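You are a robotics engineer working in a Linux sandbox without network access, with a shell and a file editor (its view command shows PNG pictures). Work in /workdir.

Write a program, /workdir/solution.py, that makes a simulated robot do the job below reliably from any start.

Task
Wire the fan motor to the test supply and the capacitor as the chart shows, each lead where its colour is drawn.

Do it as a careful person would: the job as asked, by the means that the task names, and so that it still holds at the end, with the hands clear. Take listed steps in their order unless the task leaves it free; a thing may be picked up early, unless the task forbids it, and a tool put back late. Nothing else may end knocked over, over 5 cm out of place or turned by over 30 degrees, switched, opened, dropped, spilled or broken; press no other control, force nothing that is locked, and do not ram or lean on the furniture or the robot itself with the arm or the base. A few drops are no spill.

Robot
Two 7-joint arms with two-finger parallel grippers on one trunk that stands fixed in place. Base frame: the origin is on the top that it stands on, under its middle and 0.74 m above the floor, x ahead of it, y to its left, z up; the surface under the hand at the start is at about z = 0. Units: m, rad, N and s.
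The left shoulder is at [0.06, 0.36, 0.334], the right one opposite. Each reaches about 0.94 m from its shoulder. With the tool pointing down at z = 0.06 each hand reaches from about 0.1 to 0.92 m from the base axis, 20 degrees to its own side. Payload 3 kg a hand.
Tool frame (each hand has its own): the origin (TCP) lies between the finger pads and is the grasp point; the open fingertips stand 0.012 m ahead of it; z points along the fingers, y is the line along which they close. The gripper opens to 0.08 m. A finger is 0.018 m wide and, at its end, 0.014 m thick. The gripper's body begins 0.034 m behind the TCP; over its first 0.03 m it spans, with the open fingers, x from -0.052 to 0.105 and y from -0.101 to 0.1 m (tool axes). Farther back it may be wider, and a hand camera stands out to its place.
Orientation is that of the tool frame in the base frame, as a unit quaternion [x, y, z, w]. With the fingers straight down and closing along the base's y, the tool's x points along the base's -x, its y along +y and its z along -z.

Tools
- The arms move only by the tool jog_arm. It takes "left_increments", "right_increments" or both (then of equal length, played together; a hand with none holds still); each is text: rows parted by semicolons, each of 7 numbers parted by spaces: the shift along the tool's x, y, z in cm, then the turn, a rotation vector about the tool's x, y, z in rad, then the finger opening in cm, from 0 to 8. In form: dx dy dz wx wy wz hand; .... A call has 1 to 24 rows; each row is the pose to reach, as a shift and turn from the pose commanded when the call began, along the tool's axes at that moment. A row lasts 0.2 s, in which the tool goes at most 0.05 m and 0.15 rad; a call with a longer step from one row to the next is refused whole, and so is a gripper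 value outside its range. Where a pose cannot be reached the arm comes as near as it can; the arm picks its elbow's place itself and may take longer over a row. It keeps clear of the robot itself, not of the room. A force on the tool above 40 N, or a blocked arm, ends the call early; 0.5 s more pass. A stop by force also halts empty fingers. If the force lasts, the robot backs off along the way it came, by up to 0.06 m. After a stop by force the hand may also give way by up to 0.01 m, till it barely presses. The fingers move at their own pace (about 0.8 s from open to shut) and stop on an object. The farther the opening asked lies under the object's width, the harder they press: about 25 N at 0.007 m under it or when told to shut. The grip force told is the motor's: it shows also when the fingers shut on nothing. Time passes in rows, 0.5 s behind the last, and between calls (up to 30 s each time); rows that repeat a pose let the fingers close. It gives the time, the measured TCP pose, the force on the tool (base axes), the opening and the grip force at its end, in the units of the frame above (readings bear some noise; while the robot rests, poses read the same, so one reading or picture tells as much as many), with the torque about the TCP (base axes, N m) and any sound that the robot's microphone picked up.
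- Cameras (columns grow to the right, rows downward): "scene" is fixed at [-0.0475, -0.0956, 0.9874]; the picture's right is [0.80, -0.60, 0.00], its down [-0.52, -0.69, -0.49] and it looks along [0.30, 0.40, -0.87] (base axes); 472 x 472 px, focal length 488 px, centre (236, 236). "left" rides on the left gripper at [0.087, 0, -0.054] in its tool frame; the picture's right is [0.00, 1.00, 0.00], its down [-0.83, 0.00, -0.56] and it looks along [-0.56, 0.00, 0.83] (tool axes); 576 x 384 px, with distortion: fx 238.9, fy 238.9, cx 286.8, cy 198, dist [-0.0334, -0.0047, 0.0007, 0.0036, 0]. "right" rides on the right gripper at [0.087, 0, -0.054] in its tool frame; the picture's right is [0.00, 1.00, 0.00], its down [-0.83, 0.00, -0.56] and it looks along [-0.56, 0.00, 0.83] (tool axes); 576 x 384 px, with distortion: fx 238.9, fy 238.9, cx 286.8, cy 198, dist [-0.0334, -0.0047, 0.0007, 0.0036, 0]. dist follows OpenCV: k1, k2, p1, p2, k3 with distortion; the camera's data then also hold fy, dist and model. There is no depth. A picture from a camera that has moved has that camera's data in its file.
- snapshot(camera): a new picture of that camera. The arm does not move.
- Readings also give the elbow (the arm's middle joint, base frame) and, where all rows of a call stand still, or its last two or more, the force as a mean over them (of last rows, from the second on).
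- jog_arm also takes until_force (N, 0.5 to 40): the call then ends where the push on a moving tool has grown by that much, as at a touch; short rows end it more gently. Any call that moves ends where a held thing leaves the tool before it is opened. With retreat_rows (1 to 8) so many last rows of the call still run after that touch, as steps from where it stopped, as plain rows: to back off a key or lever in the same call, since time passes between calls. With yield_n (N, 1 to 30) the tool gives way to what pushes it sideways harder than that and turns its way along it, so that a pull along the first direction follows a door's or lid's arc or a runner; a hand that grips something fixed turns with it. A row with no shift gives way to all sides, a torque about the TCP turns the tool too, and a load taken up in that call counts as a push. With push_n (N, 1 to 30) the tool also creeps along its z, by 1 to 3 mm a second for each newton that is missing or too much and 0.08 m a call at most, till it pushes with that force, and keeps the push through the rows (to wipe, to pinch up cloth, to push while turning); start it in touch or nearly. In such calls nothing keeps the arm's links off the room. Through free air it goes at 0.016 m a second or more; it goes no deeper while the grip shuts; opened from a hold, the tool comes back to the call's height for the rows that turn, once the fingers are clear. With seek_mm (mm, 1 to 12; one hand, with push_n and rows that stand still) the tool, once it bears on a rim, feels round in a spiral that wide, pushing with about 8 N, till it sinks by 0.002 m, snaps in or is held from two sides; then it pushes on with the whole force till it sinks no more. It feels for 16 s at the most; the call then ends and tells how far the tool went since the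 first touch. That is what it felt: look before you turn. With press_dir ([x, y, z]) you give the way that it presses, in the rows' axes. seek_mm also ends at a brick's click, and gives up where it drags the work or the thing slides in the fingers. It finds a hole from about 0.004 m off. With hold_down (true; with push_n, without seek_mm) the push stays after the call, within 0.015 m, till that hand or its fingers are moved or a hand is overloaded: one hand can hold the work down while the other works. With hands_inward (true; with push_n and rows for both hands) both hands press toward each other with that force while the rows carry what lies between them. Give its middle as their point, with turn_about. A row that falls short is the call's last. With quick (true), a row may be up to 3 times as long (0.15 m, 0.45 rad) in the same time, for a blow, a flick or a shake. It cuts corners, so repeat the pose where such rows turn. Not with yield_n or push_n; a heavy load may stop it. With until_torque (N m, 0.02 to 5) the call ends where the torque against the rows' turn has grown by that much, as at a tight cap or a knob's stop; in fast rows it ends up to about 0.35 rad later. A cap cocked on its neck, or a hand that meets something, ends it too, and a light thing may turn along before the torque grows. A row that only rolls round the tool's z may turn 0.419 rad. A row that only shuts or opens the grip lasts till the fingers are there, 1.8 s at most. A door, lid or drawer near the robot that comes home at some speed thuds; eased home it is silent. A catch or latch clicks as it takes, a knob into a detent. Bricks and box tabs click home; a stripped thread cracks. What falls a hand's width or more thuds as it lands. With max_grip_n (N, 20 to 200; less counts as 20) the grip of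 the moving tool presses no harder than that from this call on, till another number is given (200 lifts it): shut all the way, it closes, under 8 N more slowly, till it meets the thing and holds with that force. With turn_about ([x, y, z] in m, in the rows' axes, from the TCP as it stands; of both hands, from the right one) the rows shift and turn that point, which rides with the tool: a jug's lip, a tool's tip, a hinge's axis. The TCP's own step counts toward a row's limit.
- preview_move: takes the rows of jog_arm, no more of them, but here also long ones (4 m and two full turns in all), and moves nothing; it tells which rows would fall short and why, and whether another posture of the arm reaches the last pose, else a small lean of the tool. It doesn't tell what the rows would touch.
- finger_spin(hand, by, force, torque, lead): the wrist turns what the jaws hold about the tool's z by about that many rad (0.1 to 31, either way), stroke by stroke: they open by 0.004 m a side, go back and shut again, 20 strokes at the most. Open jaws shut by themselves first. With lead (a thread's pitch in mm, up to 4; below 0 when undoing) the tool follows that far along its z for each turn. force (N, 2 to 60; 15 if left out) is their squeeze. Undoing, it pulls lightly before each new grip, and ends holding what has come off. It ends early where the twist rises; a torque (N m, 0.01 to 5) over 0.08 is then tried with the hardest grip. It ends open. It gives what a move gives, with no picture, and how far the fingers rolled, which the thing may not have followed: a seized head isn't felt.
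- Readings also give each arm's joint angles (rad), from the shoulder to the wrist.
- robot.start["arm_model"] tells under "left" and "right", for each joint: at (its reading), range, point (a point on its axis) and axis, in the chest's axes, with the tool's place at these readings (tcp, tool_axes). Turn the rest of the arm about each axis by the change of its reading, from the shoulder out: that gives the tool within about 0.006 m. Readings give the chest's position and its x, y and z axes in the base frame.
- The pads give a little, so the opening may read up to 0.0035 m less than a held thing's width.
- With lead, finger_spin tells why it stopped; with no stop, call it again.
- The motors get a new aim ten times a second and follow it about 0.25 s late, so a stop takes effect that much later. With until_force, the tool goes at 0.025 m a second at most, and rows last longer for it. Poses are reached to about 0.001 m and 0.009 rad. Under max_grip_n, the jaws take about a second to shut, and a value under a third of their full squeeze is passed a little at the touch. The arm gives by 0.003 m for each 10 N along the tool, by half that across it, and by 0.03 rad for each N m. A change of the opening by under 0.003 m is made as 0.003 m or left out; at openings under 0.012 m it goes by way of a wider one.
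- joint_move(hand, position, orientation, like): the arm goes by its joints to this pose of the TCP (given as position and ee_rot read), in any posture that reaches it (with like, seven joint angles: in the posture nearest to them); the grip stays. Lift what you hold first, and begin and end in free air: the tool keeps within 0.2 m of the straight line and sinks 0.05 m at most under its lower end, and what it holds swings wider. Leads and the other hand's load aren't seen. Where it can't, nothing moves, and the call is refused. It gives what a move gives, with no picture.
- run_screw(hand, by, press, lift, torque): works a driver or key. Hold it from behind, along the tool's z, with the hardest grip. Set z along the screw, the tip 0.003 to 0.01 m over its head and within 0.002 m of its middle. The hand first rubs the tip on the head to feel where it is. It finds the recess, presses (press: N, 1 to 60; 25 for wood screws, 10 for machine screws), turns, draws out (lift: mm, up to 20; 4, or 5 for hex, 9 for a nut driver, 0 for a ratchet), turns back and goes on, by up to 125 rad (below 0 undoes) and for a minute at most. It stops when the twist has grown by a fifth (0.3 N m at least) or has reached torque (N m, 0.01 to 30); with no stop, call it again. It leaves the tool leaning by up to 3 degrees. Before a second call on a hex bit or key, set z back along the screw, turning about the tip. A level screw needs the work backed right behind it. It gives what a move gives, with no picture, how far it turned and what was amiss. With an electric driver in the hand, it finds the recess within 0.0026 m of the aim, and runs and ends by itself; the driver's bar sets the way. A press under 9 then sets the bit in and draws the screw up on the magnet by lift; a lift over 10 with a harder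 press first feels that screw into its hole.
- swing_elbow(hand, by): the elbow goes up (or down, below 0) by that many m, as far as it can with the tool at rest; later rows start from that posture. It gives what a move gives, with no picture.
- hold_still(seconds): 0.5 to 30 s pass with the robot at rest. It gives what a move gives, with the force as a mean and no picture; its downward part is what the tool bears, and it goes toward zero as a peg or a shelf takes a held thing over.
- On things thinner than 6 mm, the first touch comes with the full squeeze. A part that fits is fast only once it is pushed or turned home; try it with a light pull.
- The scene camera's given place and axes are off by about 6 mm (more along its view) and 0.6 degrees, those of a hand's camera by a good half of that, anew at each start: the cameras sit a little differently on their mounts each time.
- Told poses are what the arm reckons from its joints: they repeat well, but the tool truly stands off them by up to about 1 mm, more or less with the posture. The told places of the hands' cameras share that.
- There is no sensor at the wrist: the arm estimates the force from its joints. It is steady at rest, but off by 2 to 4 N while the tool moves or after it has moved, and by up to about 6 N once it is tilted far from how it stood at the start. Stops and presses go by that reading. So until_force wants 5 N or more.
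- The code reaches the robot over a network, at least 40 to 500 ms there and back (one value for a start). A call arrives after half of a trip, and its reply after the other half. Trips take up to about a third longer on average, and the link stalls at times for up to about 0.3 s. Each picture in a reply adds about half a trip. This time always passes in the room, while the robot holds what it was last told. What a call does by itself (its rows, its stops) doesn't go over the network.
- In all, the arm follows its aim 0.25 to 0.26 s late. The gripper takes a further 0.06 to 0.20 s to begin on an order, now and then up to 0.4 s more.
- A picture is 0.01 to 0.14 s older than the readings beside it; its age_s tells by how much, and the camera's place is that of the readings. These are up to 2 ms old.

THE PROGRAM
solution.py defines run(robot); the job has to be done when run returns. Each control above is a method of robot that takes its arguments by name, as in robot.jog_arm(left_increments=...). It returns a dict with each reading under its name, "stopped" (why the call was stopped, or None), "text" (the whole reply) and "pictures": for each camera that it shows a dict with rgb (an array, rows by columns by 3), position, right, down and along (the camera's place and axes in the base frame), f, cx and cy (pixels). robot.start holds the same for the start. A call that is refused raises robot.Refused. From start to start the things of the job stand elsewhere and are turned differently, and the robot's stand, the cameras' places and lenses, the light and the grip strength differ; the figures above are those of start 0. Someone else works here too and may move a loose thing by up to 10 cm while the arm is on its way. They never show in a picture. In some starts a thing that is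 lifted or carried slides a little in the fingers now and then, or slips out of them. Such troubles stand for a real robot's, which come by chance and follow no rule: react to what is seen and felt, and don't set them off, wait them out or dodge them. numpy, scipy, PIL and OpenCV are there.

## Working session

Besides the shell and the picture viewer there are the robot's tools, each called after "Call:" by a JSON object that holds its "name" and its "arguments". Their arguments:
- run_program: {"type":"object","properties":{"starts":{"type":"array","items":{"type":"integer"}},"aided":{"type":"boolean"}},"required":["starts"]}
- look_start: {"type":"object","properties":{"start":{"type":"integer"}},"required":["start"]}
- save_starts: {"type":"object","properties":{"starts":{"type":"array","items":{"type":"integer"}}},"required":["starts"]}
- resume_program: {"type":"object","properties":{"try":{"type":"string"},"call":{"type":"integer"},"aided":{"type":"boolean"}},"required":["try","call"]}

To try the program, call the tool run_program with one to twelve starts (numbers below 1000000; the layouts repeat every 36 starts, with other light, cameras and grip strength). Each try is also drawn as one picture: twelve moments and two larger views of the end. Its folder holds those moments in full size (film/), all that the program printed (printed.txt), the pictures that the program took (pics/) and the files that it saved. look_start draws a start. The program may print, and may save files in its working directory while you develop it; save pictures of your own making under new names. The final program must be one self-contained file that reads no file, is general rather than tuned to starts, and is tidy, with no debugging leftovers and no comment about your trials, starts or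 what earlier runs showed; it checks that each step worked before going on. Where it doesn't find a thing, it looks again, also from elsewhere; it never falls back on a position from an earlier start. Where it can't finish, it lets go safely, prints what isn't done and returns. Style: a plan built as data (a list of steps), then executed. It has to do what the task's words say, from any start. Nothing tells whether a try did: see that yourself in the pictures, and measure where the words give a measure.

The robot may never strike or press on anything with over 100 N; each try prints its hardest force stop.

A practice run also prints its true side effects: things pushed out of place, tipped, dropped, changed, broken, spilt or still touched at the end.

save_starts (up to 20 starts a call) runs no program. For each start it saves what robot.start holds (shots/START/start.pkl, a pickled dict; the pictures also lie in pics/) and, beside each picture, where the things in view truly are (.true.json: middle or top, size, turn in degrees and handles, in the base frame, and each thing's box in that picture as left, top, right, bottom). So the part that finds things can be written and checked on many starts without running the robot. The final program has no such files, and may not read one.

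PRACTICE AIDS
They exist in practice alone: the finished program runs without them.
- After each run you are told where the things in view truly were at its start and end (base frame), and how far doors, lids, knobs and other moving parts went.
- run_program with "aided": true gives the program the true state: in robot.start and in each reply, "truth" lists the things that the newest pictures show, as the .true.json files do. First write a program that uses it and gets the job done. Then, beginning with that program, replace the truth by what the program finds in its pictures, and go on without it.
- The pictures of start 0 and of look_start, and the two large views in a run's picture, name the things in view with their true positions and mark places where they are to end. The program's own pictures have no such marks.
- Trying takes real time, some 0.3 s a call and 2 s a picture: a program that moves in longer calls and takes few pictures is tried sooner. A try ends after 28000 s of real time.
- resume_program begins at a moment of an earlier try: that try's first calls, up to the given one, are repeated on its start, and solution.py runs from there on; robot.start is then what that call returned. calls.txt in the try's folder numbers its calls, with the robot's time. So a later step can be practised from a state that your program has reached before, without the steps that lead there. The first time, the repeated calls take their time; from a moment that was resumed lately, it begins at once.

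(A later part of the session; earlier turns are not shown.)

```bash
cd /workdir && cat src/task.py
```

```text
# ---------------------------------------------------------------- the job

Step = namedtuple("Step", "action socket")
TRIES = 8
STILL = np.zeros((8, 3))
PATIENCE = 3000  # seconds after which nothing new is begun


class Job:
    def __init__(self, robot):
        self.body = Body(robot)
        self.bench = Bench(self.body)
        self.planner = Planner(self.body, self.bench)
        self.held, self.leading, self.tries = None, False, 0
        self.offset = np.zeros(3)

    def aim(self, way):
        """Looks at what is to be taken from close by; gives the pose that takes it."""
        bench, hold, (colour, spot, _, _) = self.bench, way.hold, way.plug
        view = bench.picture(way.hand)
        bench.note(way.hand, view)
        if hold.site:
            expected = np.r_[place(spot, np.array([hold.site]))[0, :2], spot[2] + hold.site[2]]
            found, sure = fit_cable(view, colour_maps(view)[colour], expected)
        else:
            expected = spot
            found, sure = fit_plug(view, colour_maps(view), colour, middle_of(spot)[:2], spot[2] + np.arange(-3, 4) * 0.12, 0.014)
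            bench.set_clutter(min(bench.plugs(colour), key=lambda seen: norm(seen.spot[:2] - found[:2]), default=None))
        print("DBG aim", ((found - expected) * [1000, 1000, 57]).round(1), round(sure, 2))
        if sure < 0.45:
            bench.loose = [plug for plug in bench.loose if plug is not way.plug]
            raise Trouble(f"the {colour} lead is not where it was")
        (position, axes), spin = way.poses[1], turn(2, found[2] - expected[2])
        return lying(found)[0] + spin @ (position - lying(expected)[0]), spin @ axes

    def take(self, route):
        """Takes a plug or its cable off the bench."""
        body, bench, way = self.body, self.bench, route.take
        hand, colour = way.hand, way.plug.colour
        bench.set_clutter()
        body.go(hand, route.path[0])
        body.grip(hand, way.opening)
        pose = self.aim(way)
        above = shifted(pose, 0.35 * (way.poses[0][0] - way.poses[1][0]))
        own, room = body.tool_clearance([above, pose], way.opening)
        if min(own.min(), room.min()) < -0.002:
            raise Trouble(f"there is no room to take the {colour} lead")
        bench.taken += 1
        if body.glide(hand, above):
            body.glide(hand, pose, step=0.005, until_force=12)
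        self.offset = (body.pose(hand)[0] - pose[0]) @ pose[1]
        if norm(self.offset) > 0.0045:
            print("DBG down", (self.offset * 1000).round(1), body.state[hand + "_ft_force"], body.state["stopped"])
            body.glide(hand, way.poses[0], until_force=30)
            raise Trouble(f"the fingers did not get down to the {colour} lead")
        body.grip(hand, 0)
        self.held = route
        DEBUG(self, "grip")
        self.check_grip()

    def holding(self):
        way = self.held.take
        width = self.body.width(way.hand)
        return 0.001 < width < 0.007 if way.hold.site else 0.0105 < width < 0.0185

    def check_grip(self):
        if not self.holding():
            print("DBG width", self.body.width(self.held.take.hand))
            raise Trouble(f"the fingers do not hold the {self.held.take.plug.colour} lead")

    def carry(self, path):
        self.body.sweep(self.held.take.hand, path, 18)
        self.check_grip()

    def release(self, away):
        hand = self.held.take.hand
        self.body.grip(hand, AJAR)
        self.held = None
        self.body.glide(hand, away, until_force=25)

    def lay(self, way):
        """Lays what is held on the bench, and looks how it came to lie."""
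        bench, plug = self.bench, self.held.take.plug
        if self.body.glide(way.hand, between(*way.poses, 0.7)):
            self.body.glide(way.hand, between(*way.poses, 0.98), step=0.005, until_force=10)
        bench.moved[plug.colour] = way.plug.spot, self.leading
        bench.loose = [known for known in bench.loose if known is not plug] + [way.plug]
        self.release(way.poses[0])
        bench.note(way.hand, bench.picture(way.hand))

    def press(self, shifts, force, **options):
        """Pushes a plug that has not yet snapped in, while the hand makes small shifts."""
        body, hand = self.body, self.held.take.hand
        pose = body.pose(hand)
        if not body.snapped:
            body.jog(hand, [shifted(pose, shift) for shift in shifts], push_n=force, press_dir=(EX @ pose[1]).tolist(), **options)
            DEBUG(self, f"press{force}")

    def shove(self, hand, step, force):
        """Adds to a full push for a moment; a stop at the robot's force limit is no knock here."""
        body = self.body
        if not body.snapped:
            kept, body.knocks = (body.knocks, body.wary), 0
            body.glide(hand, shifted(body.pose(hand), 0.006 * EX), step=step, until_force=force)
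            body.knocks, body.wary = kept
            DEBUG(self, f"pressS{force}")

    def find_hole(self, hand, before, home, up):
        """Feels for the hole with a light push, if need be a little lower and higher; tells whether the pin sank in."""
        body = self.body
        for rise in (0, -0.006, 0.005):
            starts = [shifted(before, rise * up - back * EX) for back in (0, 0.004, -0.002)]
            if any(body.glide(hand, start, step=0.005, until_force=14) for start in starts):
                self.check_grip()
                DEBUG(self, "before")
                self.press(STILL[:3], 12, seek_mm=4)
                short = (home[0] - body.pose(hand)[0])[0]
                if body.snapped or "sank" in (body.state["stopped"] or "") or short < 0.009:
                    return short > -0.004
                self.pull_out(hand, before)
        return False

    def pull_out(self, hand, before):
        body = self.body
        for _ in range(2):
            pose = body.pose(hand)
            body.jog(hand, [shifted(pose, (before[0] - pose[0]) * EX * i / 8) for i in range(1, 9)])

    def lever(self, hand, home, up):
        """A plug that sits askew in the fingers jams in the hole's mouth; it is levered straight till it slides on."""
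        body = self.body
        jammed = body.pose(hand)[0]
        sense = -1 if (jammed - home[0]) @ up > 0 else 1
        steps, gone = 2 + round(abs((jammed - home[0]) @ up) / 0.002), 0
        for way in [sense] * steps + [-sense] * (steps + 3):
            if -way * up @ body.state[hand + "_ft_force"] < 16:
                self.press(STILL[:6] + 0.002 * way * up, 14)
                gone += way
            if body.pose(hand)[0][0] > max(jammed[0] + 0.003, home[0][0] - 0.008):
                return
        self.press(STILL[:6] - 0.002 * gone * up, 14)

    def push_home(self, hand, home, up):
        """Pushes till the plug snaps in: steadily, then harder, then with a slight wiggle. A grip that slides is renewed."""
        def jammed(short):
            offset = self.body.pose(hand)[0] - home[0]
            return offset[0] < -short or abs(offset @ up) > 0.0035

        phases = np.linspace(0, 2 * PI, 21)[1:, None]
        wiggle = 0.0012 * (np.sin(phases) * up + np.sin(2 * phases) * np.cross(up, EX))
        for short, harder in ((0.008, (0.0003, 8)), (0.002, (0.0015, 14))):
            self.press(STILL, 28)
            if jammed(short):
                self.lever(hand, home, up)
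            self.press(STILL, 28)
            deep = not jammed(0.009)
            for push in (partial(self.shove, hand, *harder), partial(self.press, wiggle, 30)):
                push()
                if not self.body.snapped and self.body.pose(hand)[0][0] > home[0][0] - 0.0015:
                    if not deep:
                        return
                    self.regrip(hand, home, 0.006)

    def regrip(self, hand, home, short):
        """Takes a new grip on a plug whose pin rests in the hole, so far short of home."""
        body = self.body
        body.glide(hand, shifted(body.pose(hand), -0.001 * EX))
        body.grip(hand, AJAR)
        body.glide(hand, shifted(body.pose(hand), (home[0] - body.pose(hand)[0] - short) * EX), step=0.005)
        body.grip(hand, 0)
        DEBUG(self, "pressR")
        self.check_grip()

    def push_in(self, socket, way):
        """Seats the held plug and lets go of it."""
        body, hand = self.body, way.hand
        gate, before, home = (shifted(pose, pose[1] @ self.offset) for pose in way.poses)
        up, body.snapped = held_frame(home, way.hold)[1][:, 2], False
        first_home = shifted(home, overhang(way.hold) * EX)
        DEBUG(self, home)
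        if self.find_hole(hand, before, first_home, up):
            if overhang(way.hold) and not body.snapped:
                if body.pose(hand)[0][0] < home[0][0]:
                    self.lever(hand, first_home, up)
                self.regrip(hand, body.pose(hand), overhang(way.hold))
            self.push_home(hand, home, up)
            if not body.snapped:
                self.pull_out(hand, before)
            if not self.holding():
                self.regrip(hand, home, 0.006)
                self.push_home(hand, home, up)
        if not body.snapped:
            self.pull_out(hand, before)
            body.glide(hand, before, gate, step=0.005, until_force=20)
            raise Trouble(f"the plug did not snap into {socket}")
        self.bench.seated.add(socket)
        body.glide(hand, shifted(body.pose(hand), -0.002 * EX))
        self.release(shifted(body.pose(hand), gate[0] - before[0] - 0.008 * EX))
        body.glide(hand, shifted(body.pose(hand), 0.05 * EZ))

    def let_go(self):
        """Lays what the hand still holds back where it came from, or else on what is under it."""
        body, (way, _, path, _) = self.body, self.held
        try:
            self.check_grip()
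            passed = norm(body.arms[way.hand].pose(path)[0] - body.pose(way.hand)[0]).argmin()
            self.carry(path[max(passed, 1):0:-1])
            self.lay(way)
        except Trouble:
            pose = body.pose(way.hand)
            if self.holding():
                body.glide(way.hand, shifted(pose, (0.02 - pose[0][2]) * EZ), step=0.005, until_force=10)
            self.release(shifted(pose, max(0.075 - pose[0][2], 0) * EZ))

    def move(self, route, socket=None):
        """Takes a plug along a route; a pose at which that goes wrong is shunned from then on."""
        bench, plug = self.bench, route.take.plug
        at_stake, self.leading = route.take, bench.leads_the_way(plug)
        try:
            self.take(route)
            at_stake = route.put
            if route.put.via:
                bench.loose = [known for known in bench.loose if known.colour != plug.colour]
                bench.moved.pop(plug.colour, None)
            self.carry(route.path[1:])
            if route.put.plug:
                self.lay(route.put)
            else:
                self.push_in(socket, route.put)
        except Trouble:
            self.planner.failures.append(at_stake.poses[-1])
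            if self.held:
                self.let_go()
            raise

    def loose_plugs(self, socket):
        """The plugs that may go into a socket, the one that should first."""
        return sorted(self.bench.search(self.bench.chart[socket]), key=self.bench.leads_the_way, reverse=True)

    def put_aside(self, socket):
        """Gets this socket's lead off the strip before the panels, where another lead is to be laid out first."""
        plugs = self.loose_plugs(socket)
        face = self.bench.panels[MOTOR, 0]
        if self.bench.partner(socket) in self.bench.seated or all(plug.spot[0] > face - 0.02 and (plug.cable[:, 0] > face - 0.08).all() for plug in plugs):
            return True
        routes = (self.planner.route_aside(plug, PANEL_OF[self.bench.partner(socket)]) for plug in plugs)
        route = next(filter(None, routes), None)
        if route:
            self.move(route)
        return True

    def routes(self, socket, puts):
        """What can be done toward seating a plug, the most direct first. After some tries either plug of the lead will do."""
        bench, planner, partner = self.bench, self.planner, self.bench.partner(socket)
        plugs = self.loose_plugs(socket)
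        fit = [plug for plug in plugs if partner in bench.seated or bench.leads_the_way(plug) or self.tries > 3]
        yield from (planner.route_to_socket(plug, puts) for plug in fit)
        yield from (planner.route_to_stage(plug, puts) for plug in fit)
        yield from (planner.route_aside(plug, PANEL_OF[partner]) for plug in plugs if partner not in bench.seated)
        yield from (planner.route_to_stage(plug, puts) for plug in plugs[len(fit):])

    def plug_in(self, socket):
        """Seats a plug of the charted colour; one that lies awkwardly is first moved into the open."""
        bench = self.bench
        if PANEL_OF[socket] != MOTOR and bench.partner(socket) not in bench.seated:
            return True
        puts = self.planner.ways_to_socket(socket)
        if not puts:
            print(f"no hand can get at {socket}")
            return True
        route = next(filter(None, self.routes(socket, puts)), None)
        if not route:
            bench.taken += 1
            raise Trouble(f"there is no way to take the {bench.chart[socket]} lead to {socket}")
        self.move(route, socket)
        return socket in bench.seated

    def work_off(self, step):
        self.planner.failures = []
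        for self.tries in range(TRIES):
            if step.socket in self.bench.seated or self.body.state["time_s"] > PATIENCE:
                return
            try:
                if step.action(self, step.socket):
                    return
            except Trouble as why:
                print(why)

    def stand_clear(self):
        with suppress(Trouble, Stuck):
            if self.held:
                self.let_go()
        for hand in HANDS:
            with suppress(Trouble, Stuck):
                self.body.park(hand)


def make_plan(bench):
    """Lead by lead, the motor's end first; of two leads on one side the later one is put aside before."""
    plan = []
    for first, second in (("LINK", "START"), ("COMMON", "MAIN")):
        plan.append(Step(Job.put_aside, second))
        plan += [Step(Job.plug_in, end) for socket in (first, second) for end in (socket, bench.partner(socket))]
    return plan


def run(robot):
    job = Job(robot)
    bench = job.bench
    try:
        bench.survey()
        bench.read_chart()
        DEBUG(job, "survey")
        for _ in range(2):
            for step in make_plan(bench):
                job.work_off(step)
            bench.inspect()
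            if bench.seated == set(NAMES):
                break
    except (Trouble, Stuck) as why:
        print(why)
    job.stand_clear()
    DEBUG(job, "end")
    missing = [socket for socket in NAMES if socket not in bench.seated]
    print("Not wired: " + ", ".join(missing) if missing else "All four leads are plugged in as the chart shows.")
```

```bash
cd /workdir && cat src/motion.py
```

```text
# ---------------------------------------------------------------- moving

POLE = Box((-0.022, -0.022, 0), (0.022, 0.022, 1.0), round_about=2)
POLE_BASE = [Box((-0.057, -0.057, 0), (0.057, 0.057, 0.085), round_about=2), Box((-0.13, -0.034, 0.075), (0.086, 0.034, 0.115))]
KEEP_OFF = 0.021  # the gap that the controller keeps between parts of the robot
PARKED = {"left": np.array([0, -0.3, -1.0, 1.9, 0, 1.5, 0]), "right": np.array([0.0, -0.45, 0, 1.9, 0, 1.5, 0])}
CABLE_LAYER = 0.075  # empty hands travel above the cables
BARRED, TOUCHING = 100.0, 3.5
PART = 8


def other(hand):
    return HANDS[hand == "left"]


class Body:
    """The robot: its readings, its room to move, and its motions. One arm works while the other is parked."""

    def __init__(self, robot):
        self.robot = robot
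        self.state = robot.start
        self.arms = {hand: Arm(hand, robot.start) for hand in HANDS}
        self.opening = {hand: self.width(hand) for hand in HANDS}
        self.resting = {hand: self.arms[hand].balls(self.joints(hand), 0.08)[0] for hand in HANDS}
        self.furniture, self.clutter = [], []
        self.random = np.random.default_rng(1)
        self.knocks, self.wary, self.snapped = 0, False, False

    def heed(self, reply):
        """Takes in the robot's reply to a move. After a knock the arm feels its way, and after a few it stops for good."""
        self.state = reply
        self.snapped |= "snap" in reply["text"]
        if "passed its limit" in (reply["stopped"] or ""):
            print("DBG KNOCK", reply["stopped"][:90], reply["left_position"], reply["right_position"])
            self.knocks, self.wary = self.knocks + 1, True
            if self.knocks > 4:
                raise Stuck("the arm keeps running into something")

    def joints(self, hand):
        return np.array(self.state[hand + "_joint angles"])

    def pose(self, hand):
        return np.array(self.state[hand + "_position"]), Rotation.from_quat(self.state[hand + "_ee_rot"]).as_matrix()

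    def width(self, hand):
        return self.state[hand + "_gripper_width"]

    def room(self, points, floor=0.0):
        """How far points are from the bench and what stands on it."""
        return np.min([points[..., 2] - floor] + [box.distance(points) for box in POLE_BASE + self.furniture + self.clutter], 0)

    def tool_clearance(self, poses, opening):
        """For each pose of a hand: the gap to the robot's feet and pole beyond what must be kept, and to the room."""
        points = np.array([position + ball_places(opening)[TOOL] @ axes.T for position, axes in poses])
        feet = np.vstack([balls[BALL_LINK == 0] for balls in self.resting.values()])
        own = np.minimum((gaps(points, feet) - np.tile(RADII[BALL_LINK == 0], 2)).min(2), POLE.distance(points))
        return (own - RADII[TOOL]).min(1) - KEEP_OFF, (self.room(points, -0.02 * FINGER[TOOL]) - RADII[TOOL]).min(1)

    def clearance(self, hand, q, opening):
        """The same two gaps for postures of an arm, ball by ball."""
        balls = self.arms[hand].balls(q, opening)
        bulky, foot, moving, far = RADII > 0.011, BALL_LINK == 0, BALL_LINK > 1, BALL_LINK > 3
        still, sizes = np.vstack([self.resting[other(hand)][bulky], balls[0, foot]]), np.r_[RADII[bulky], RADII[foot]]
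        own, room = np.ones((2,) + balls.shape[:2])
        own[:, moving] = POLE.distance(balls[:, moving]) - RADII[moving]
        own[:, far] = np.minimum(own[:, far], (gaps(balls[:, far], still) - sizes).min(2) - RADII[far])
        own[:, OUTER] = np.minimum(own[:, OUTER], (gaps(balls[:, INNER], balls[:, OUTER]) - TOUCH).min(1))
        room[:, moving] = self.room(balls[:, moving]) - RADII[moving]
        return own - KEEP_OFF, room

    def strain(self, hand, q):
        """A cost for how near the arm's links come to stops and obstacles."""
        own, room = (gap[:, ~TOOL].min(1) for gap in self.clearance(hand, q, 0.02))
        slack = self.arms[hand].slack(q)
        cost = 4 * np.exp(-own.clip(0) / 0.015) + 2 * np.exp(-room.clip(0) / 0.015) + 3 * np.exp(-slack.clip(0) / 0.1)
        return cost + BARRED * ((own < 0) | (room < 0.005) | (slack < 0.04))

    def postures(self, hand, pose, count=14):
        """Some easy and unlike postures for a pose."""
        q = self.arms[hand].postures(*pose, 64)
        if not len(q):
            return q
        cost, chosen = self.strain(hand, q), []
        for i in np.argsort(cost):
            if cost[i] < BARRED and len(chosen) < count and all(norm(q[i] - q[j]) > 0.45 for j in chosen):
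                chosen.append(i)
        return q[chosen]

    def track(self, hand, q, poses):
        """The paths of postures as the tool passes through the poses, and which of them are lost on the way."""
        paths, lost = [], np.zeros(len(q), bool)
        for pose in poses:
            last = q
            q, there = self.arms[hand].follow(q, *pose)
            lost |= ~there | (np.abs(q - last).max(1) > 0.6)
            paths.append(q)
        return np.stack(paths, 1), lost

    def crowding(self, hand, paths, free, leeway):
        """How hard paths press on their bounds, from 0 to TOUCHING and beyond; the tool counts at its free poses only."""
        arm, q = self.arms[hand], paths.reshape(-1, 7)
        counted = np.resize(free, len(q))[:, None]
        spaces = [np.where(counted | ~TOOL, gap, 1) for gap in self.clearance(hand, q, 0.013)]
        spaces += [np.where(counted, leeway(*arm.pose(q)), 1), 0.1 * (q - arm.range[:, 0]), 0.1 * (arm.range[:, 1] - q)]
        return np.logaddexp(0, TOUCHING - np.hstack(spaces) / 0.004).reshape(paths.shape[:-1] + (-1,))

    def thread(self, hand, poses):
        """A rough path of postures through poses; it passes over those that are out of reach."""
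        layers = {i: self.arms[hand].postures(*pose, 72) for i, pose in enumerate(poses) if i % 2 or i in (0, len(poses) - 1)}
        paths, totals, passed = None, None, []
        for i, q in layers.items():
            if not len(q):
                continue
            costs = 2 * np.minimum(self.strain(hand, q), 15)
            if passed:
                sums = totals + 40 * gaps(q, paths[:, -1]) ** 2 / (i - passed[-1])
                paths, totals = np.concatenate([paths[sums.argmin(1)], q[:, None]], 1), sums.min(1) + costs
            else:
                paths, totals = q[:, None], costs
            passed.append(i)
        return np.array([np.interp(np.arange(len(poses)), passed, joint) for joint in paths[totals.argmin()].T]).T

    def ease(self, hand, poses, free, leeway):
        """A path of postures that keeps off its bounds, and strictly to the poses that are not free; and its cost."""
        arm, path = self.arms[hand], self.thread(hand, poses)
        places, frames = (np.array(part) for part in zip(*poses))
        weights = np.repeat(np.where(free[:, None], [30, 3], [1500, 300]), 3, 1)
        nodes = np.eye(len(path))
        steps = np.diff(nodes, axis=0)
        smooth = np.kron(40 * steps.T @ steps, np.eye(7))
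        legs = np.flatnonzero(free[1:] | free[:-1])
        blend = np.vstack([nodes] + [nodes[some] + share * steps[some] for some, share in ((legs, 0.5), (legs[-1:], 0.8))])
        spread, between_nodes = np.kron(blend, np.eye(7)), len(blend) - len(path)
        best = (np.inf, path, BARRED)
        for count in range(24):
            path[~free] = arm.follow(path[~free], places[~free], frames[~free])[0]
            paths = blend @ path + 1e-5 * np.eye(8, 7, -1)[:, None]
            position, axes = arm.pose(paths[:, :len(path)].reshape(-1, 7))
            spin = Rotation.from_matrix(axes @ np.tile(frames, (8, 1, 1)).swapaxes(1, 2)).as_rotvec()
            astray = np.c_[position - np.tile(places, (8, 1)), spin].reshape(8, -1, 6) * weights
            misses = np.concatenate([np.pad(astray, ((0, 0), (0, between_nodes), (0, 0))),
                                     self.crowding(hand, paths, np.r_[free, [True] * between_nodes], leeway)], -1)
            total = (misses[0] ** 2).sum() + path.ravel() @ smooth @ path.ravel()
            if total < best[0]:
                gain, worst, stride = best[0] - total, np.abs(misses[0]).max(), np.abs(steps @ path).max()
                cost = worst + total / 50 + 8 * max(worst - 3, 0) + 25 * max(stride - 0.27, 0)
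                best = (total, path, cost + BARRED * (worst > TOUCHING or stride > 0.5))
                if gain < 0.01 * total:
                    break
            slopes = np.moveaxis(misses[1:] - misses[0], 0, 1) / 1e-5
            curve = spread.T @ block_diag(*slopes @ slopes.swapaxes(1, 2)) @ spread + smooth + (1 + count) * np.eye(path.size)
            step = np.linalg.solve(curve, spread.T @ (slopes @ misses[0, ..., None]).ravel() + smooth @ path.ravel())
            path = path - step.reshape(-1, 7) * min(1, 0.3 / np.abs(step).max())
        return best[1:]

    def find_path(self, hand, begin, goal, tries):
        """Joint-space waypoints for an empty hand between two postures, or None."""
        arm, ends = self.arms[hand], np.array([begin, goal])
        wanted = np.array([[0.016], [0.02], [CABLE_LAYER], [0.012]])

        def margins(q):
            heights = (arm.balls(q, self.width(hand))[..., 2] - RADII)[:, OUTER]
            return np.array([gap.min(1) for gap in (*self.clearance(hand, q, self.width(hand)), heights)] + [0.1 * arm.slack(q)])

        def free(q):
            away = np.abs(q[:, None] - ends).max(2) * 0.04 - 0.003
            return (margins(q) > np.minimum((at_ends[:, None] + away).min(2), wanted)).all(0)

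        def passable(a, b):
            q = np.linspace(a, b, int(np.abs(b - a).max() / 0.04) + 2)
            points = arm.pose(q)[0]
            line = np.linspace(points[0], points[-1], len(q))
            return norm(points - line).max() < 0.12 and points[:, 2].min() > line[:, 2].min() - 0.04 and free(q).all()

        def grow(tree, target):
            """Extends a tree toward a posture, as far as the way is free."""
            nodes, parents = tree
            i = int(np.argmin(norm(np.array(nodes) - target)))
            step = (target - nodes[i]) * min(1, 0.4 / (norm(target - nodes[i]) + 1e-9))
            q = nodes[i] + np.linspace(0, 1, 8)[1:, None] * step
            count = np.cumprod(free(q)).sum()
            if count > 1:
                nodes.append(q[count - 1])
                parents.append(i)
            return count

        def branch(nodes, parents):
            chain = [len(nodes) - 1]
            while chain[-1]:
                chain.append(parents[chain[-1]])
            return [nodes[i] for i in chain]

        at_ends = margins(ends)
        if passable(begin, goal):
            return [goal]
        trees = [([begin], [0]), ([goal], [0])]
        for tree, end in zip(trees, ends):
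            for q in self.track(hand, end[None], [shifted(arm.pose(end), 0.03 * i * EZ) for i in (1, 2, 3)])[0][0]:
                grow(tree, q)
        for n in range(tries):
            first, second = trees[::1 if n % 2 else -1]
            if n % 4 < 2:
                target = begin + (goal - begin) * self.random.random() + self.random.normal(size=7) * (0.25 + n / tries)
            else:
                target = first[0][int(len(first[0]) * self.random.random() ** 0.5)] + self.random.normal(size=7) * 0.25
            if grow(first, np.clip(target, arm.range[:, 0] + 0.06, arm.range[:, 1] - 0.06)) > 1:
                while grow(second, first[0][-1]) == 7:
                    if norm(second[0][-1] - first[0][-1]) < 1e-6:
                        return self.shorten(branch(*trees[0])[::-1] + branch(*trees[1])[1:], passable)[1:]
        return None

    def shorten(self, path, passable):
        for _ in range(100):
            if len(path) < 3:
                break
            i = self.random.integers(1, len(path) - 1)
            if passable(path[i - 1], path[i + 1]):
                del path[i]
                continue
            moved = path[i] + ((path[i - 1] + path[i + 1]) / 2 - path[i]) * self.random.random(7)
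            if passable(path[i - 1], moved) and passable(moved, path[i + 1]):
                path[i] = moved
        return path

    def swing(self, hand, q):
        """Goes by the joints to a posture; tells whether the robot took the order."""
        position, axes = self.arms[hand].pose(q)
        try:
            self.heed(self.robot.joint_move(hand=hand, position=position.tolist(), like=q.tolist(),
                                            orientation=Rotation.from_matrix(axes).as_quat().tolist()))
        except self.robot.Refused as why:
            print("DBG refused", hand, q.round(2).tolist(), self.joints(hand).round(2).tolist(), np.min(self.clearance(hand, q, 0.013), 2).round(3).ravel().tolist(), why)
            return False
        if np.abs(self.joints(hand) - q).max() > 0.35: print("DBG swing off", hand, (self.joints(hand) - q).round(2))
        if self.state["stopped"]:
            raise Trouble(f"the {hand} arm was stopped: {self.state['stopped']}")
        return True

    def travel(self, hand, goal):
        """Goes round the obstacles to a posture. A leg that the robot refuses is gone in short steps."""
        for _ in range(3):
            begin = self.joints(hand)
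            path = self.find_path(hand, begin, goal, 200)
            if path is None:
                legs = [self.find_path(hand, *ends, 700) for ends in ((begin, PARKED[hand]), (PARKED[hand], goal))]
                if None in legs:
                    break
                path = legs[0] + legs[1]
            for q in path:
                begin = self.joints(hand)
                if self.wary or not self.swing(hand, q):
                    self.sweep(hand, np.linspace(begin, q, int(norm(q - begin) / 0.15) + 2)[1:], 20)
                if np.abs(self.joints(hand) - q).max() > 0.4:
                    break
            else:
                self.wary = False
                return
        print("DBG noway", hand, self.joints(hand).round(3).tolist(), goal.round(3).tolist(), self.width(hand))
        raise Trouble(f"the {hand} arm found no way")

    def sweep(self, hand, path, force):
        """Takes the tool gently along a path of postures; the arm is set right before it drifts far from them.
        Where that fails, it goes back and takes that part by its joints."""
        while len(path):
            begin, part = self.joints(hand), path[:PART]
            poses = [self.arms[hand].pose(q) for q in (begin, *part)]
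            drift = np.abs(self.track(hand, begin[None], poses[1:])[0][0] - part).max(1)
            stride = np.abs(np.diff([begin, *part], axis=0))[:, :6].max(1)
            count = max(1, np.cumprod((drift < 0.22) & (stride < 0.25)).sum())
            there = self.glide(hand, *poses[1:count + 1], until_force=force)
            reached, path = path[count - 1], path[count:]
            print("DBG sweep", there, count, drift[count - 1].round(2), (self.joints(hand) - reached).round(2), self.pose(hand)[0].round(3), self.state["stopped"])
            if self.state["stopped"] and "robot's body" not in self.state["stopped"]:
                raise Trouble(f"the {hand} hand was held up on its way")
            astray = np.abs(self.joints(hand) - reached).max()
            if (not there or astray > 0.13) and not self.swing(hand, reached) and astray > 0.4:
                passed = np.argmin([norm(position - self.pose(hand)[0]) for position, _ in poses[:count]])
                self.glide(hand, *poses[passed::-1], until_force=force)
                if not all(self.swing(hand, q) for q in (begin, *part[:count])):
                    raise Trouble(f"the {hand} arm did not keep to its way")

    def park(self, hand):
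        if norm(self.pose(hand)[0] - self.arms[hand].pose(PARKED[hand])[0]) > 0.02:
            self.travel(hand, PARKED[hand])
        self.resting[hand] = self.arms[hand].balls(self.joints(hand), 0.08)[0]

    @contextmanager
    def alone(self, hand):
        """For planning: takes the other arm as parked."""
        idle = other(hand)
        kept, self.resting[idle] = self.resting[idle], self.arms[idle].balls(PARKED[idle], 0.08)[0]
        yield
        self.resting[idle] = kept

    def go(self, hand, goal):
        """Takes an empty hand to a posture, with the other one out of the way."""
        self.park(other(hand))
        self.travel(hand, goal)

    def effort(self, hand, q):
        return norm((q - self.joints(hand)) * [1, 1, 1, 1, 0.7, 0.7, 0.5])

    def rows(self, hand, poses):
        here, axes = self.pose(hand)
        rows = [np.r_[(p - here) @ axes * 100, Rotation.from_matrix(axes.T @ r).as_rotvec(), self.opening[hand] * 100]
                for p, r in poses]
        return {hand + "_increments": "; ".join(" ".join(f"{value:.4f}" for value in row) for row in rows)}

    def jog(self, hand, poses, **options):
        """Plays poses, given in the base frame, as the rows of one call."""
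        try:
            self.heed(self.robot.jog_arm(**self.rows(hand, poses), **options))
        except self.robot.Refused as why:
            raise Trouble(f"a move of the {hand} hand was refused: {why}") from why
        return self.state

    def glide(self, hand, *poses, step=0.02, until_force=15):
        """Moves the tool in straight lines through poses, until it is held up; tells whether it got there."""
        rows = []
        for first, second in zip((self.pose(hand),) + poses, poses):
            count = int(max(norm(second[0] - first[0]), angle_between(second[1], first[1]) / 6) / step) + 1
            rows += [between(first, second, (i + 1) / count) for i in range(count)]
        for i in range(0, len(rows), 24):
            part = rows[i:i + 24]
            if self.jog(hand, part, until_force=until_force)["stopped"] or norm(self.pose(hand)[0] - part[-1][0]) > 0.02:
                break
        return norm(self.pose(hand)[0] - poses[-1][0]) < 0.0025 and angle_between(self.pose(hand)[1], poses[-1][1]) < 0.04

    def grip(self, hand, opening):
        self.opening[hand] = opening
        self.jog(hand, [self.pose(hand)])
```

```bash
cd /workdir && cat src/plan.py
```

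```text
# ---------------------------------------------------------------- planning

# A way to hold a lead: with the camera over the cable (flip 0) or over the pin (flip 1), the fingers leaning toward the
# pin by pitch, so far back from the plug's front, their tips reaching so far below its axis. A hold on the cable has a
# site: its spot (x, y, yaw) in the plug's frame.
Hold = namedtuple("Hold", "flip pitch back dip site", defaults=[None])
# A way to take or set a plug: the tool's poses on the way in, the fingers' opening, postures for the first pose, their
# costs, and the frames that the plug is to pass before.
Way = namedtuple("Way", "hand hold plug poses opening postures costs via", defaults=[()])
# A way to take a plug, a way to set it, and the postures from above the plug to before its goal.
Route = namedtuple("Route", "take put path cost")

PLUG_HOLDS = [Hold(flip, np.radians(pitch), back, 0.004)
              for flip, pitches in ((0, (0, 5, 10, 18, 25, 31)), (1, (0, 6, 11, 20, 35)))
              for pitch in pitches for back in (0.003, 0.012, 0.016, 0.02, 0.024)]
MOVE_HOLDS = [Hold(flip, np.radians(pitch), back, 0.004)
              for flip, pitches in ((0, (-40, -20, 0, 20)), (1, (-15, 0, 20, 40))) for pitch in pitches for back in (0.012, 0.022)]
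CABLE_HOLDS = [Hold(flip, np.radians(pitch), 0.0, 0.0058) for flip in (0, 1) for pitch in (0, 15, -15)]
ROLLS = np.radians([0] + [side * roll for roll in (10, 15, 20, 25, 30, 40, 46) for side in (-1, 1)])
SKEWS = (0.0, -0.55, 0.55)
WIDE, OPEN, AJAR = 0.034, 0.026, 0.018
HOVER, LOW, HANGING = 0.06, 0.035, 0.43
# What a plug passes on its way to a socket: x and y from that socket's panel, height, and yaw in degrees.
# A lead's first plug is lifted till the lead hangs free; it comes down to the motor so that the lead is laid out behind it.
FROM_RIGHT = ((-0.045, -0.52, HANGING, 90), (-0.045, -0.45, 0.33, 90), (-0.04, -0.35, 0.19, 75), (-0.025, -0.27, 0.1, 15),
              (-0.025, -0.19, 0.08, 0))
FROM_LEFT = ((-0.04, 0.37, HANGING, -60), (-0.025, 0.16, 0.11, 0))
# The second plug first feeds the slack in between the capacitor and the motor, where it is off the left arm's foot.
FEEDING = ((-0.12, -0.055, 0.035, 260), (-0.09, 0, 0.06, 270), (-0.05, 0.03, 0.07, 315))
# Where the panels stand close to that foot, a plug passes it high up, and there is no room to feed the slack.
OVER_FOOT = FROM_RIGHT[:2] + ((-0.01, -0.33, 0.24, 60), (0.05, -0.19, 0.2, 0), (-0.025, -0.06, 0.14, 0))
BESIDE_FOOT = ((-0.06, -0.07, 0.06, 315),)
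TO_SUPPLY = ((-0.03, 0.09, 0.08, 0),)
# Beside which panel a lead is put aside: where it is lifted to, and where its plug is laid.
ASIDE = {CAPACITOR: ((0.09, -0.25, HANGING, 60), (0.22, -0.11, HALF, 60)), SUPPLY: ((0.09, 0.22, HANGING, -60), (0.23, 0.14, HALF, -60))}
LANES = grid(np.arange(-0.08, 0.6, 0.02), np.arange(-0.14, 1.0, 0.02), [0.0])
STAGES = grid(np.arange(0.02, 0.45, 0.025), np.arange(-0.04, 0.92, 0.025), np.arange(-4, 5) * PI / 6)
STAGE_OUTLINE = np.array([(PIN, 0), (-BODY / 2, 0), (-BODY - BOOT, 0), (-0.08, 0)])


def grasp(frame, hold):
    """The tool's pose that holds a plug."""
    origin, axes = frame
    if hold.site:
        origin, axes = origin + axes @ [*hold.site[:2], 0], axes @ turn(2, hold.site[2])
    rise = 0.012 * np.cos(hold.pitch) + 0.009 * abs(np.sin(hold.pitch)) - hold.dip
    return (origin + axes @ [-hold.back - rise * np.tan(hold.pitch), 0, rise],
            axes @ turn(1, -hold.pitch) @ DOWN @ turn(2, PI * hold.flip))


def held_frame(pose, hold):
    """The frame of a plug that the tool holds."""
    position, axes = grasp((np.zeros(3), np.eye(3)), hold)
    return pose[0] - pose[1] @ axes.T @ position, pose[1] @ axes.T


def overhang(hold):
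    """How much farther back a plug has to be gripped, once it is half way in, if it was taken at its very front."""
    return 0.01 * (hold.back < 0.01)


def tightness(own, room):
    """A cost for small gaps between the tool and the robot or the room."""
    return 2 * np.exp(-own.clip(0) / 0.008) + 2 * np.exp(-room.clip(0) / 0.004) + BARRED * ((own < 0) | (room < 0.0005))


class Planner:
    """Finds routes for the plugs. It shuns the tool's poses at which something has gone wrong."""

    def __init__(self, body, bench):
        self.body, self.bench = body, bench
        self.failures = []
        self.lanes = None

    def doubt(self, pose):
        return sum(8 * np.exp(-(norm(pose[0] - position) / 0.025) ** 2 - (angle_between(pose[1], axes) / 0.3) ** 2)
                   for position, axes in self.failures)

    def way(self, hand, hold, plug, poses, opening, cost):
        body = self.body
        with body.alone(hand):
            q = body.postures(hand, poses[0])
            if not len(q):
                return []
            paths, lost = body.track(hand, q, [between(a, b, share) for a, b in zip(poses, poses[1:]) for share in (0, 0.5, 1)])
            costs = body.strain(hand, paths.reshape(-1, 7)).reshape(len(q), -1).max(1) + BARRED * lost
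        costs += cost + (hand == "right") + self.doubt(poses[-1])
        return [Way(hand, hold, plug, poses, opening, q[costs < BARRED], costs[costs < BARRED])] if costs.min() < BARRED else []

    def station(self, panel, x, y, z, yaw):
        return np.r_[self.bench.panels[panel] + (x, y), z], turn(2, np.radians(yaw))

    def approach(self, socket):
        """The frames that a plug is to pass on its way to a socket."""
        panel, partner = PANEL_OF[socket], self.bench.partner(socket)
        cramped = self.bench.panels[MOTOR, 0] - self.body.arms["left"].shoulder[0] < 0.175
        from_right, to_capacitor = (OVER_FOOT, BESIDE_FOOT) if cramped else (FROM_RIGHT, FEEDING)
        stations = {SUPPLY: TO_SUPPLY, CAPACITOR: to_capacitor, MOTOR: FROM_LEFT if PANEL_OF[partner] == SUPPLY else from_right}[panel]
        if panel == MOTOR and partner in self.bench.seated:
            stations = stations[-1:]
        return [self.station(panel, *station) for station in stations]

    def ways_to_socket(self, socket):
        """The best ways to push a plug into a socket, a few for each kind of hold."""
        self.bench.set_clutter()
        options, paths = list(product(PLUG_HOLDS, ROLLS, (0.004, 0.011))), []
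        for hold, roll, gap in options:
            seat = self.bench.mouth(socket), turn(0, roll)
            before = shifted(grasp(seat, hold), -(PIN + gap) * EX)
            paths.append([shifted(before, 0.035 * EZ), before, shifted(grasp(seat, hold), -overhang(hold) * EX)])
        passed = [pose for gate, before, home in paths for pose in (gate, before, shifted(home, 0.002 * EX))]
        costs = tightness(*self.body.tool_clearance(passed, AJAR)).reshape(-1, 3).max(1)
        costs += [roll ** 2 + 4 * (abs(roll) > 0.75) + 0.8 * (gap < 0.005) + 30 * abs(hold.back - 0.016) + 600 * overhang(hold)
                  for hold, roll, gap in options]
        ways, tried = [], set()
        for i in np.argsort(costs)[:(costs < BARRED).sum()]:
            hold, roll, _ = options[i]
            for hand in HANDS:
                if (hand, hold[:2], roll) not in tried and sum((way.hand, way.hold[:2]) == (hand, hold[:2]) for way in ways) < 2:
                    tried.add((hand, hold[:2], roll))
                    ways += [way._replace(via=self.approach(socket)) for way in self.way(hand, hold, None, paths[i], AJAR, costs[i])]
        return ways

    def snag(self, plug, pose, opening):
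        """A cost for cables that lie where the fingers come down."""
        across = pose[1][:2, 1]
        cost = 0
        for lead in self.bench.loose:
            along, aside = np.abs((lead.cable[:, :2] - pose[0][:2]) @ [[-across[1], across[0]], across]).T
            cost += 3 * ((along < 0.015) & (aside < opening / 2 + 0.016) & (aside >= 0.008 * (lead.colour == plug.colour))).any()
        return cost

    def ways_to_plug(self, plug, grips, skews=(0.0,)):
        """The ways to take a plug off the bench, or to lay it there, with the given pairs of hand and hold.
        Fingers that come down askew turn the plug as they shut."""
        ways = []
        for (hand, hold), skew in product(grips, skews):
            pose = grasp(lying(plug.spot), hold._replace(back=0, site=(-hold.back, 0, skew)) if skew else hold)
            opening = WIDE if skew else OPEN
            starts = (shifted(pose, HOVER * EZ), withdrawn(pose, HOVER))
            own, room = self.body.tool_clearance([between(start, pose, share) for start in starts for share in (0, 0.5, 1)], opening)
            costs = tightness(own - 0.003, room - 0.002).reshape(2, 3).max(1) + (0, 0.3) + 4 * abs(skew) + self.snag(plug, pose, opening)
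            if costs.min() < BARRED:
                ways += self.way(hand, hold, plug, [starts[costs.argmin()], pose], opening, costs.min())
        return ways

    def ways_to_move(self, plug):
        """The ways to take a plug that is only to be laid elsewhere: by its body, or by the cable near it."""
        self.bench.set_clutter(plug)
        ways = self.ways_to_plug(plug, [(hand, hold) for hand in HANDS for hold in MOVE_HOLDS], SKEWS)
        self.bench.set_clutter()
        sites = 0
        for count, spot in list(enumerate(plug.cable))[1:-1:2]:
            site = (*(spot - plug.spot)[:2] @ turn(2, plug.spot[2])[:2, :2], spot[2] - plug.spot[2])
            found = self.ways_to_plug(plug, [(hand, hold._replace(site=site)) for hand in HANDS for hold in CABLE_HOLDS])
            ways += [way._replace(costs=way.costs + 2.5 + 0.4 * count + 2 * abs(way.hold.pitch)) for way in found]
            sites += bool(found)
            if sites == 3:
                break
        return sorted(ways, key=lambda way: way.costs.min())

    def leeway(self, plug, hold):
        """The gaps that a carried plug must keep: to the room, to the air over the motor's panel, and the slack in its lead."""
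        origin, axes = held_frame((np.zeros(3), np.eye(3)), hold)
        ends = np.array([origin + axes[:, 0] * x for x in (PIN, 0, -BODY - BOOT)])
        anchor = self.bench.anchor(plug.colour)
        wall = Box((0, -0.085, 0), (0.1, 0.085, 0.2), np.r_[self.bench.panels[MOTOR], 0])

        def spare(positions, frames):
            points = positions[:, None] + ends @ np.swapaxes(frames, 1, 2)
            slack = TETHER + 0.05 - norm(points[:, 2] - (points[:, 2] if anchor is None else anchor))
            return np.c_[np.minimum(self.body.room(points), wall.distance(points)), slack]
        return spare

    def lane(self, begin, end):
        """Points on the bench between two places that lead round the panels' front, so that a cable stays free."""
        if self.lanes is None:
            supply, motor, capacitor = np.c_[self.bench.panels, np.zeros(3)]
            blocks = [Box((0, -0.055, -1), (1, 0.055, 1), panel) for panel in (supply, capacitor)]
            blocks += [Box((0, -0.085, -1), (1, 0.1, 1), motor), Box((-1, -0.06, -1), (0.09, 0.06, 1)),
                       Box((-1, -0.09, -1), (0.09, 0.09, 1), self.body.arms["left"].shoulder)]
            toll = 1 + 8 * np.exp(-np.min([block.distance(LANES) for block in blocks], 0) / 0.02)
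            lengths = gaps(LANES, LANES)
            self.lanes = lengths * (lengths < 0.046) * (toll + toll[:, None])
        first, last = gaps(np.array([begin, end]), LANES).argmin(1)
        previous, nodes = dijkstra(self.lanes, indices=last, return_predecessors=True)[1], [first]
        while nodes[-1] != last:
            nodes.append(previous[nodes[-1]])
        points = np.vstack([begin, LANES[nodes[1:-1]], end]) * [1, 1, 0]
        points[1:-1] = (points[:-2] + 2 * points[1:-1] + points[2:]) / 4
        return points

    def carrying(self, begin, via, end, hold):
        """The tool's poses as it carries a plug from one pose to another: along a lane, and on through the given frames."""
        first, second, *rest = [held_frame(begin, hold), *via, held_frame(end, hold)]
        points = self.lane(first[0], second[0])
        lengths = np.r_[0, np.cumsum(norm(np.diff(points, axis=0)) + 1e-6)]
        frames = [first]
        for point, share in zip(points[1:-1], lengths[1:] / lengths[-1]):
            origin, axes = between(first, second, share)
            frames.append((point + max(origin[2], LOW) * EZ, axes))
        frames += [second] + rest
        effort = np.cumsum([0] + [norm(b[0] - a[0]) / 0.03 + angle_between(a[1], b[1]) / 0.2 for a, b in zip(frames, frames[1:])])
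        marks = np.interp(np.linspace(0, effort[-1], int(effort[-1]) + 3), effort, np.linspace(0, len(frames) - 1.000001, len(frames)))
        return [grasp(between(*frames[int(mark):int(mark) + 2], mark % 1), hold) for mark in marks]

    def join(self, take, put):
        """The route by a way to take a plug and a way to set it."""
        body, hand = self.body, take.hand
        self.bench.set_clutter(take.plug)
        carried = self.carrying(between(*take.poses, 0.55), put.via, between(*put.poses[:2], 0.55 if put.plug else 0.2), take.hold)
        poses = take.poses + carried + put.poses[1:] + put.poses[:1]
        free = np.pad(np.ones(len(carried) - 2, bool), (3, len(put.poses) + 1))
        with body.alone(hand):
            path, cost = body.ease(hand, poses, free, self.leeway(take.plug, take.hold))
        path = np.vstack([path[0], path[2:2 + len(carried)]])
        print("DBG   route", take.plug.colour, take.plug.spot.round(3), hand, take.hold.flip, round(np.degrees(take.hold.pitch)), take.hold.back, take.hold.site and np.round(take.hold.site, 2), "cost", round(take.costs.min(), 1), round(put.costs.min(), 1), round(cost, 1), len(path))
        return Route(take, put, path, cost + take.costs.min() + put.costs.min() + 0.1 * body.effort(hand, path[0]))

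    def route(self, takes, puts, count=10):
        """The best route by some ways to take a plug and some to set it, or None."""
        pairs = [(take, put) for take in takes for put in puts if take[:2] == put[:2]]
        costs = np.array([(take.costs[:, None] + put.costs + 0.7 * norm(take.postures[:, None] - put.postures)).min()
                          for take, put in pairs])
        best = None
        for _ in range(min(count, len(pairs))):
            take, put = pairs[costs.argmin()]
            if best and costs.min() > best.cost - 1:
                break
            costs[costs.argmin()] = np.inf
            route = self.join(take, put)
            alike = [way.hand == take.hand and angle_between(way.poses[1][1], take.poses[1][1]) < 0.3 for way, _ in pairs]
            costs += np.multiply(alike, 0.7 if route.cost < BARRED else 2)
            if route.cost < (best.cost if best else BARRED):
                best = route
        return best

    def route_to_socket(self, plug, puts):
        self.bench.set_clutter(plug)
        return self.route(self.ways_to_plug(plug, {put[:2] for put in puts}, SKEWS), puts)

    def stages(self, plug, puts):
        """Open spots to which a plug can be moved and from which it can be taken to its socket, the nearest first."""
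        body, bench = self.body, self.bench
        bench.set_clutter(plug)
        facing = np.arctan2(*puts[0].via[0][1][1::-1, 0])
        spots, anchor = STAGES + [0, 0, facing], bench.anchor(plug.colour)
        outline = place(spots, STAGE_OUTLINE)
        strewn = np.vstack([np.zeros((1, 3))] + [np.vstack([lead.cable, middle_of(lead.spot)]) for lead in bench.loose
                                                 if lead.colour != plug.colour])
        free = np.min([body.room(outline, -1.0).min(1), gaps(outline[..., :2], strewn[:, :2])[:, :3].min((1, 2)),
                       norm(outline - body.arms["left"].shoulder * [1, 1, 0]).min(1) - 0.12, outline[..., 0].min(1) + 0.03], 0)
        shift, spin = norm(spots[:, :2] - plug.spot[:2]), np.abs(STAGES[:, 2] - wrap(plug.spot[2] - facing))
        costs = 12 * shift + (0.8 if anchor is None else 2) * spin + 0.3 * np.abs(STAGES[:, 2]) + 5 * np.exp(-free.clip(0) / 0.025)
        costs += 0.5 * len(self.failures) * body.random.random(len(spots)) + BARRED * ((shift < 0.03) | (spin > 3))
        if anchor is not None:
            costs += BARRED * (np.abs(norm(outline[:, 2] - anchor) - 0.2) > TETHER - 0.2)
        tried, holds = [], {put.hold for put in puts}
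        for spot in spots[np.argsort(costs)[:min((costs < BARRED).sum(), 1500)]]:
            if any(norm(spot[:2] - old[:2]) < 0.06 and abs(wrap(spot[2] - old[2])) < 0.6 for old in tried):
                continue
            bench.set_clutter(plug)
            own, room = body.tool_clearance([grasp(lying(spot), hold) for hold in holds], 2 * OPEN)
            if np.minimum(own - 0.02, room - 0.01).max() > 0:
                tried.append(spot)
                yield plug._replace(spot=spot, cable=plug.cable[:0])

    def route_to_stage(self, plug, puts):
        """A route that lays a plug where it can be taken for one of the ways to its socket."""
        takes = self.ways_to_move(plug)[:14]
        for stage in islice(self.stages(plug, puts), 12 if takes else 0):
            lays = self.ways_to_plug(stage, {take[:2] for take in takes})
            if lays and self.route(self.ways_to_plug(stage, {put[:2] for put in puts}), puts, 2):
                route = self.route(takes, lays, 3)
                if route:
                    return route
        return None

    def route_aside(self, plug, panel):
        """A route that takes a whole lead out of the way."""
        takes = self.ways_to_move(plug)[:20]
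        lifted, (x, y, _, yaw) = ASIDE[panel]
        spot = np.r_[self.bench.panels[panel] + (x, y), np.radians(yaw)]
        lays = self.ways_to_plug(plug._replace(spot=spot, cable=plug.cable[:0]), {take[:2] for take in takes})
        return self.route(takes, [lay._replace(via=[self.station(panel, *lifted)]) for lay in lays])
```

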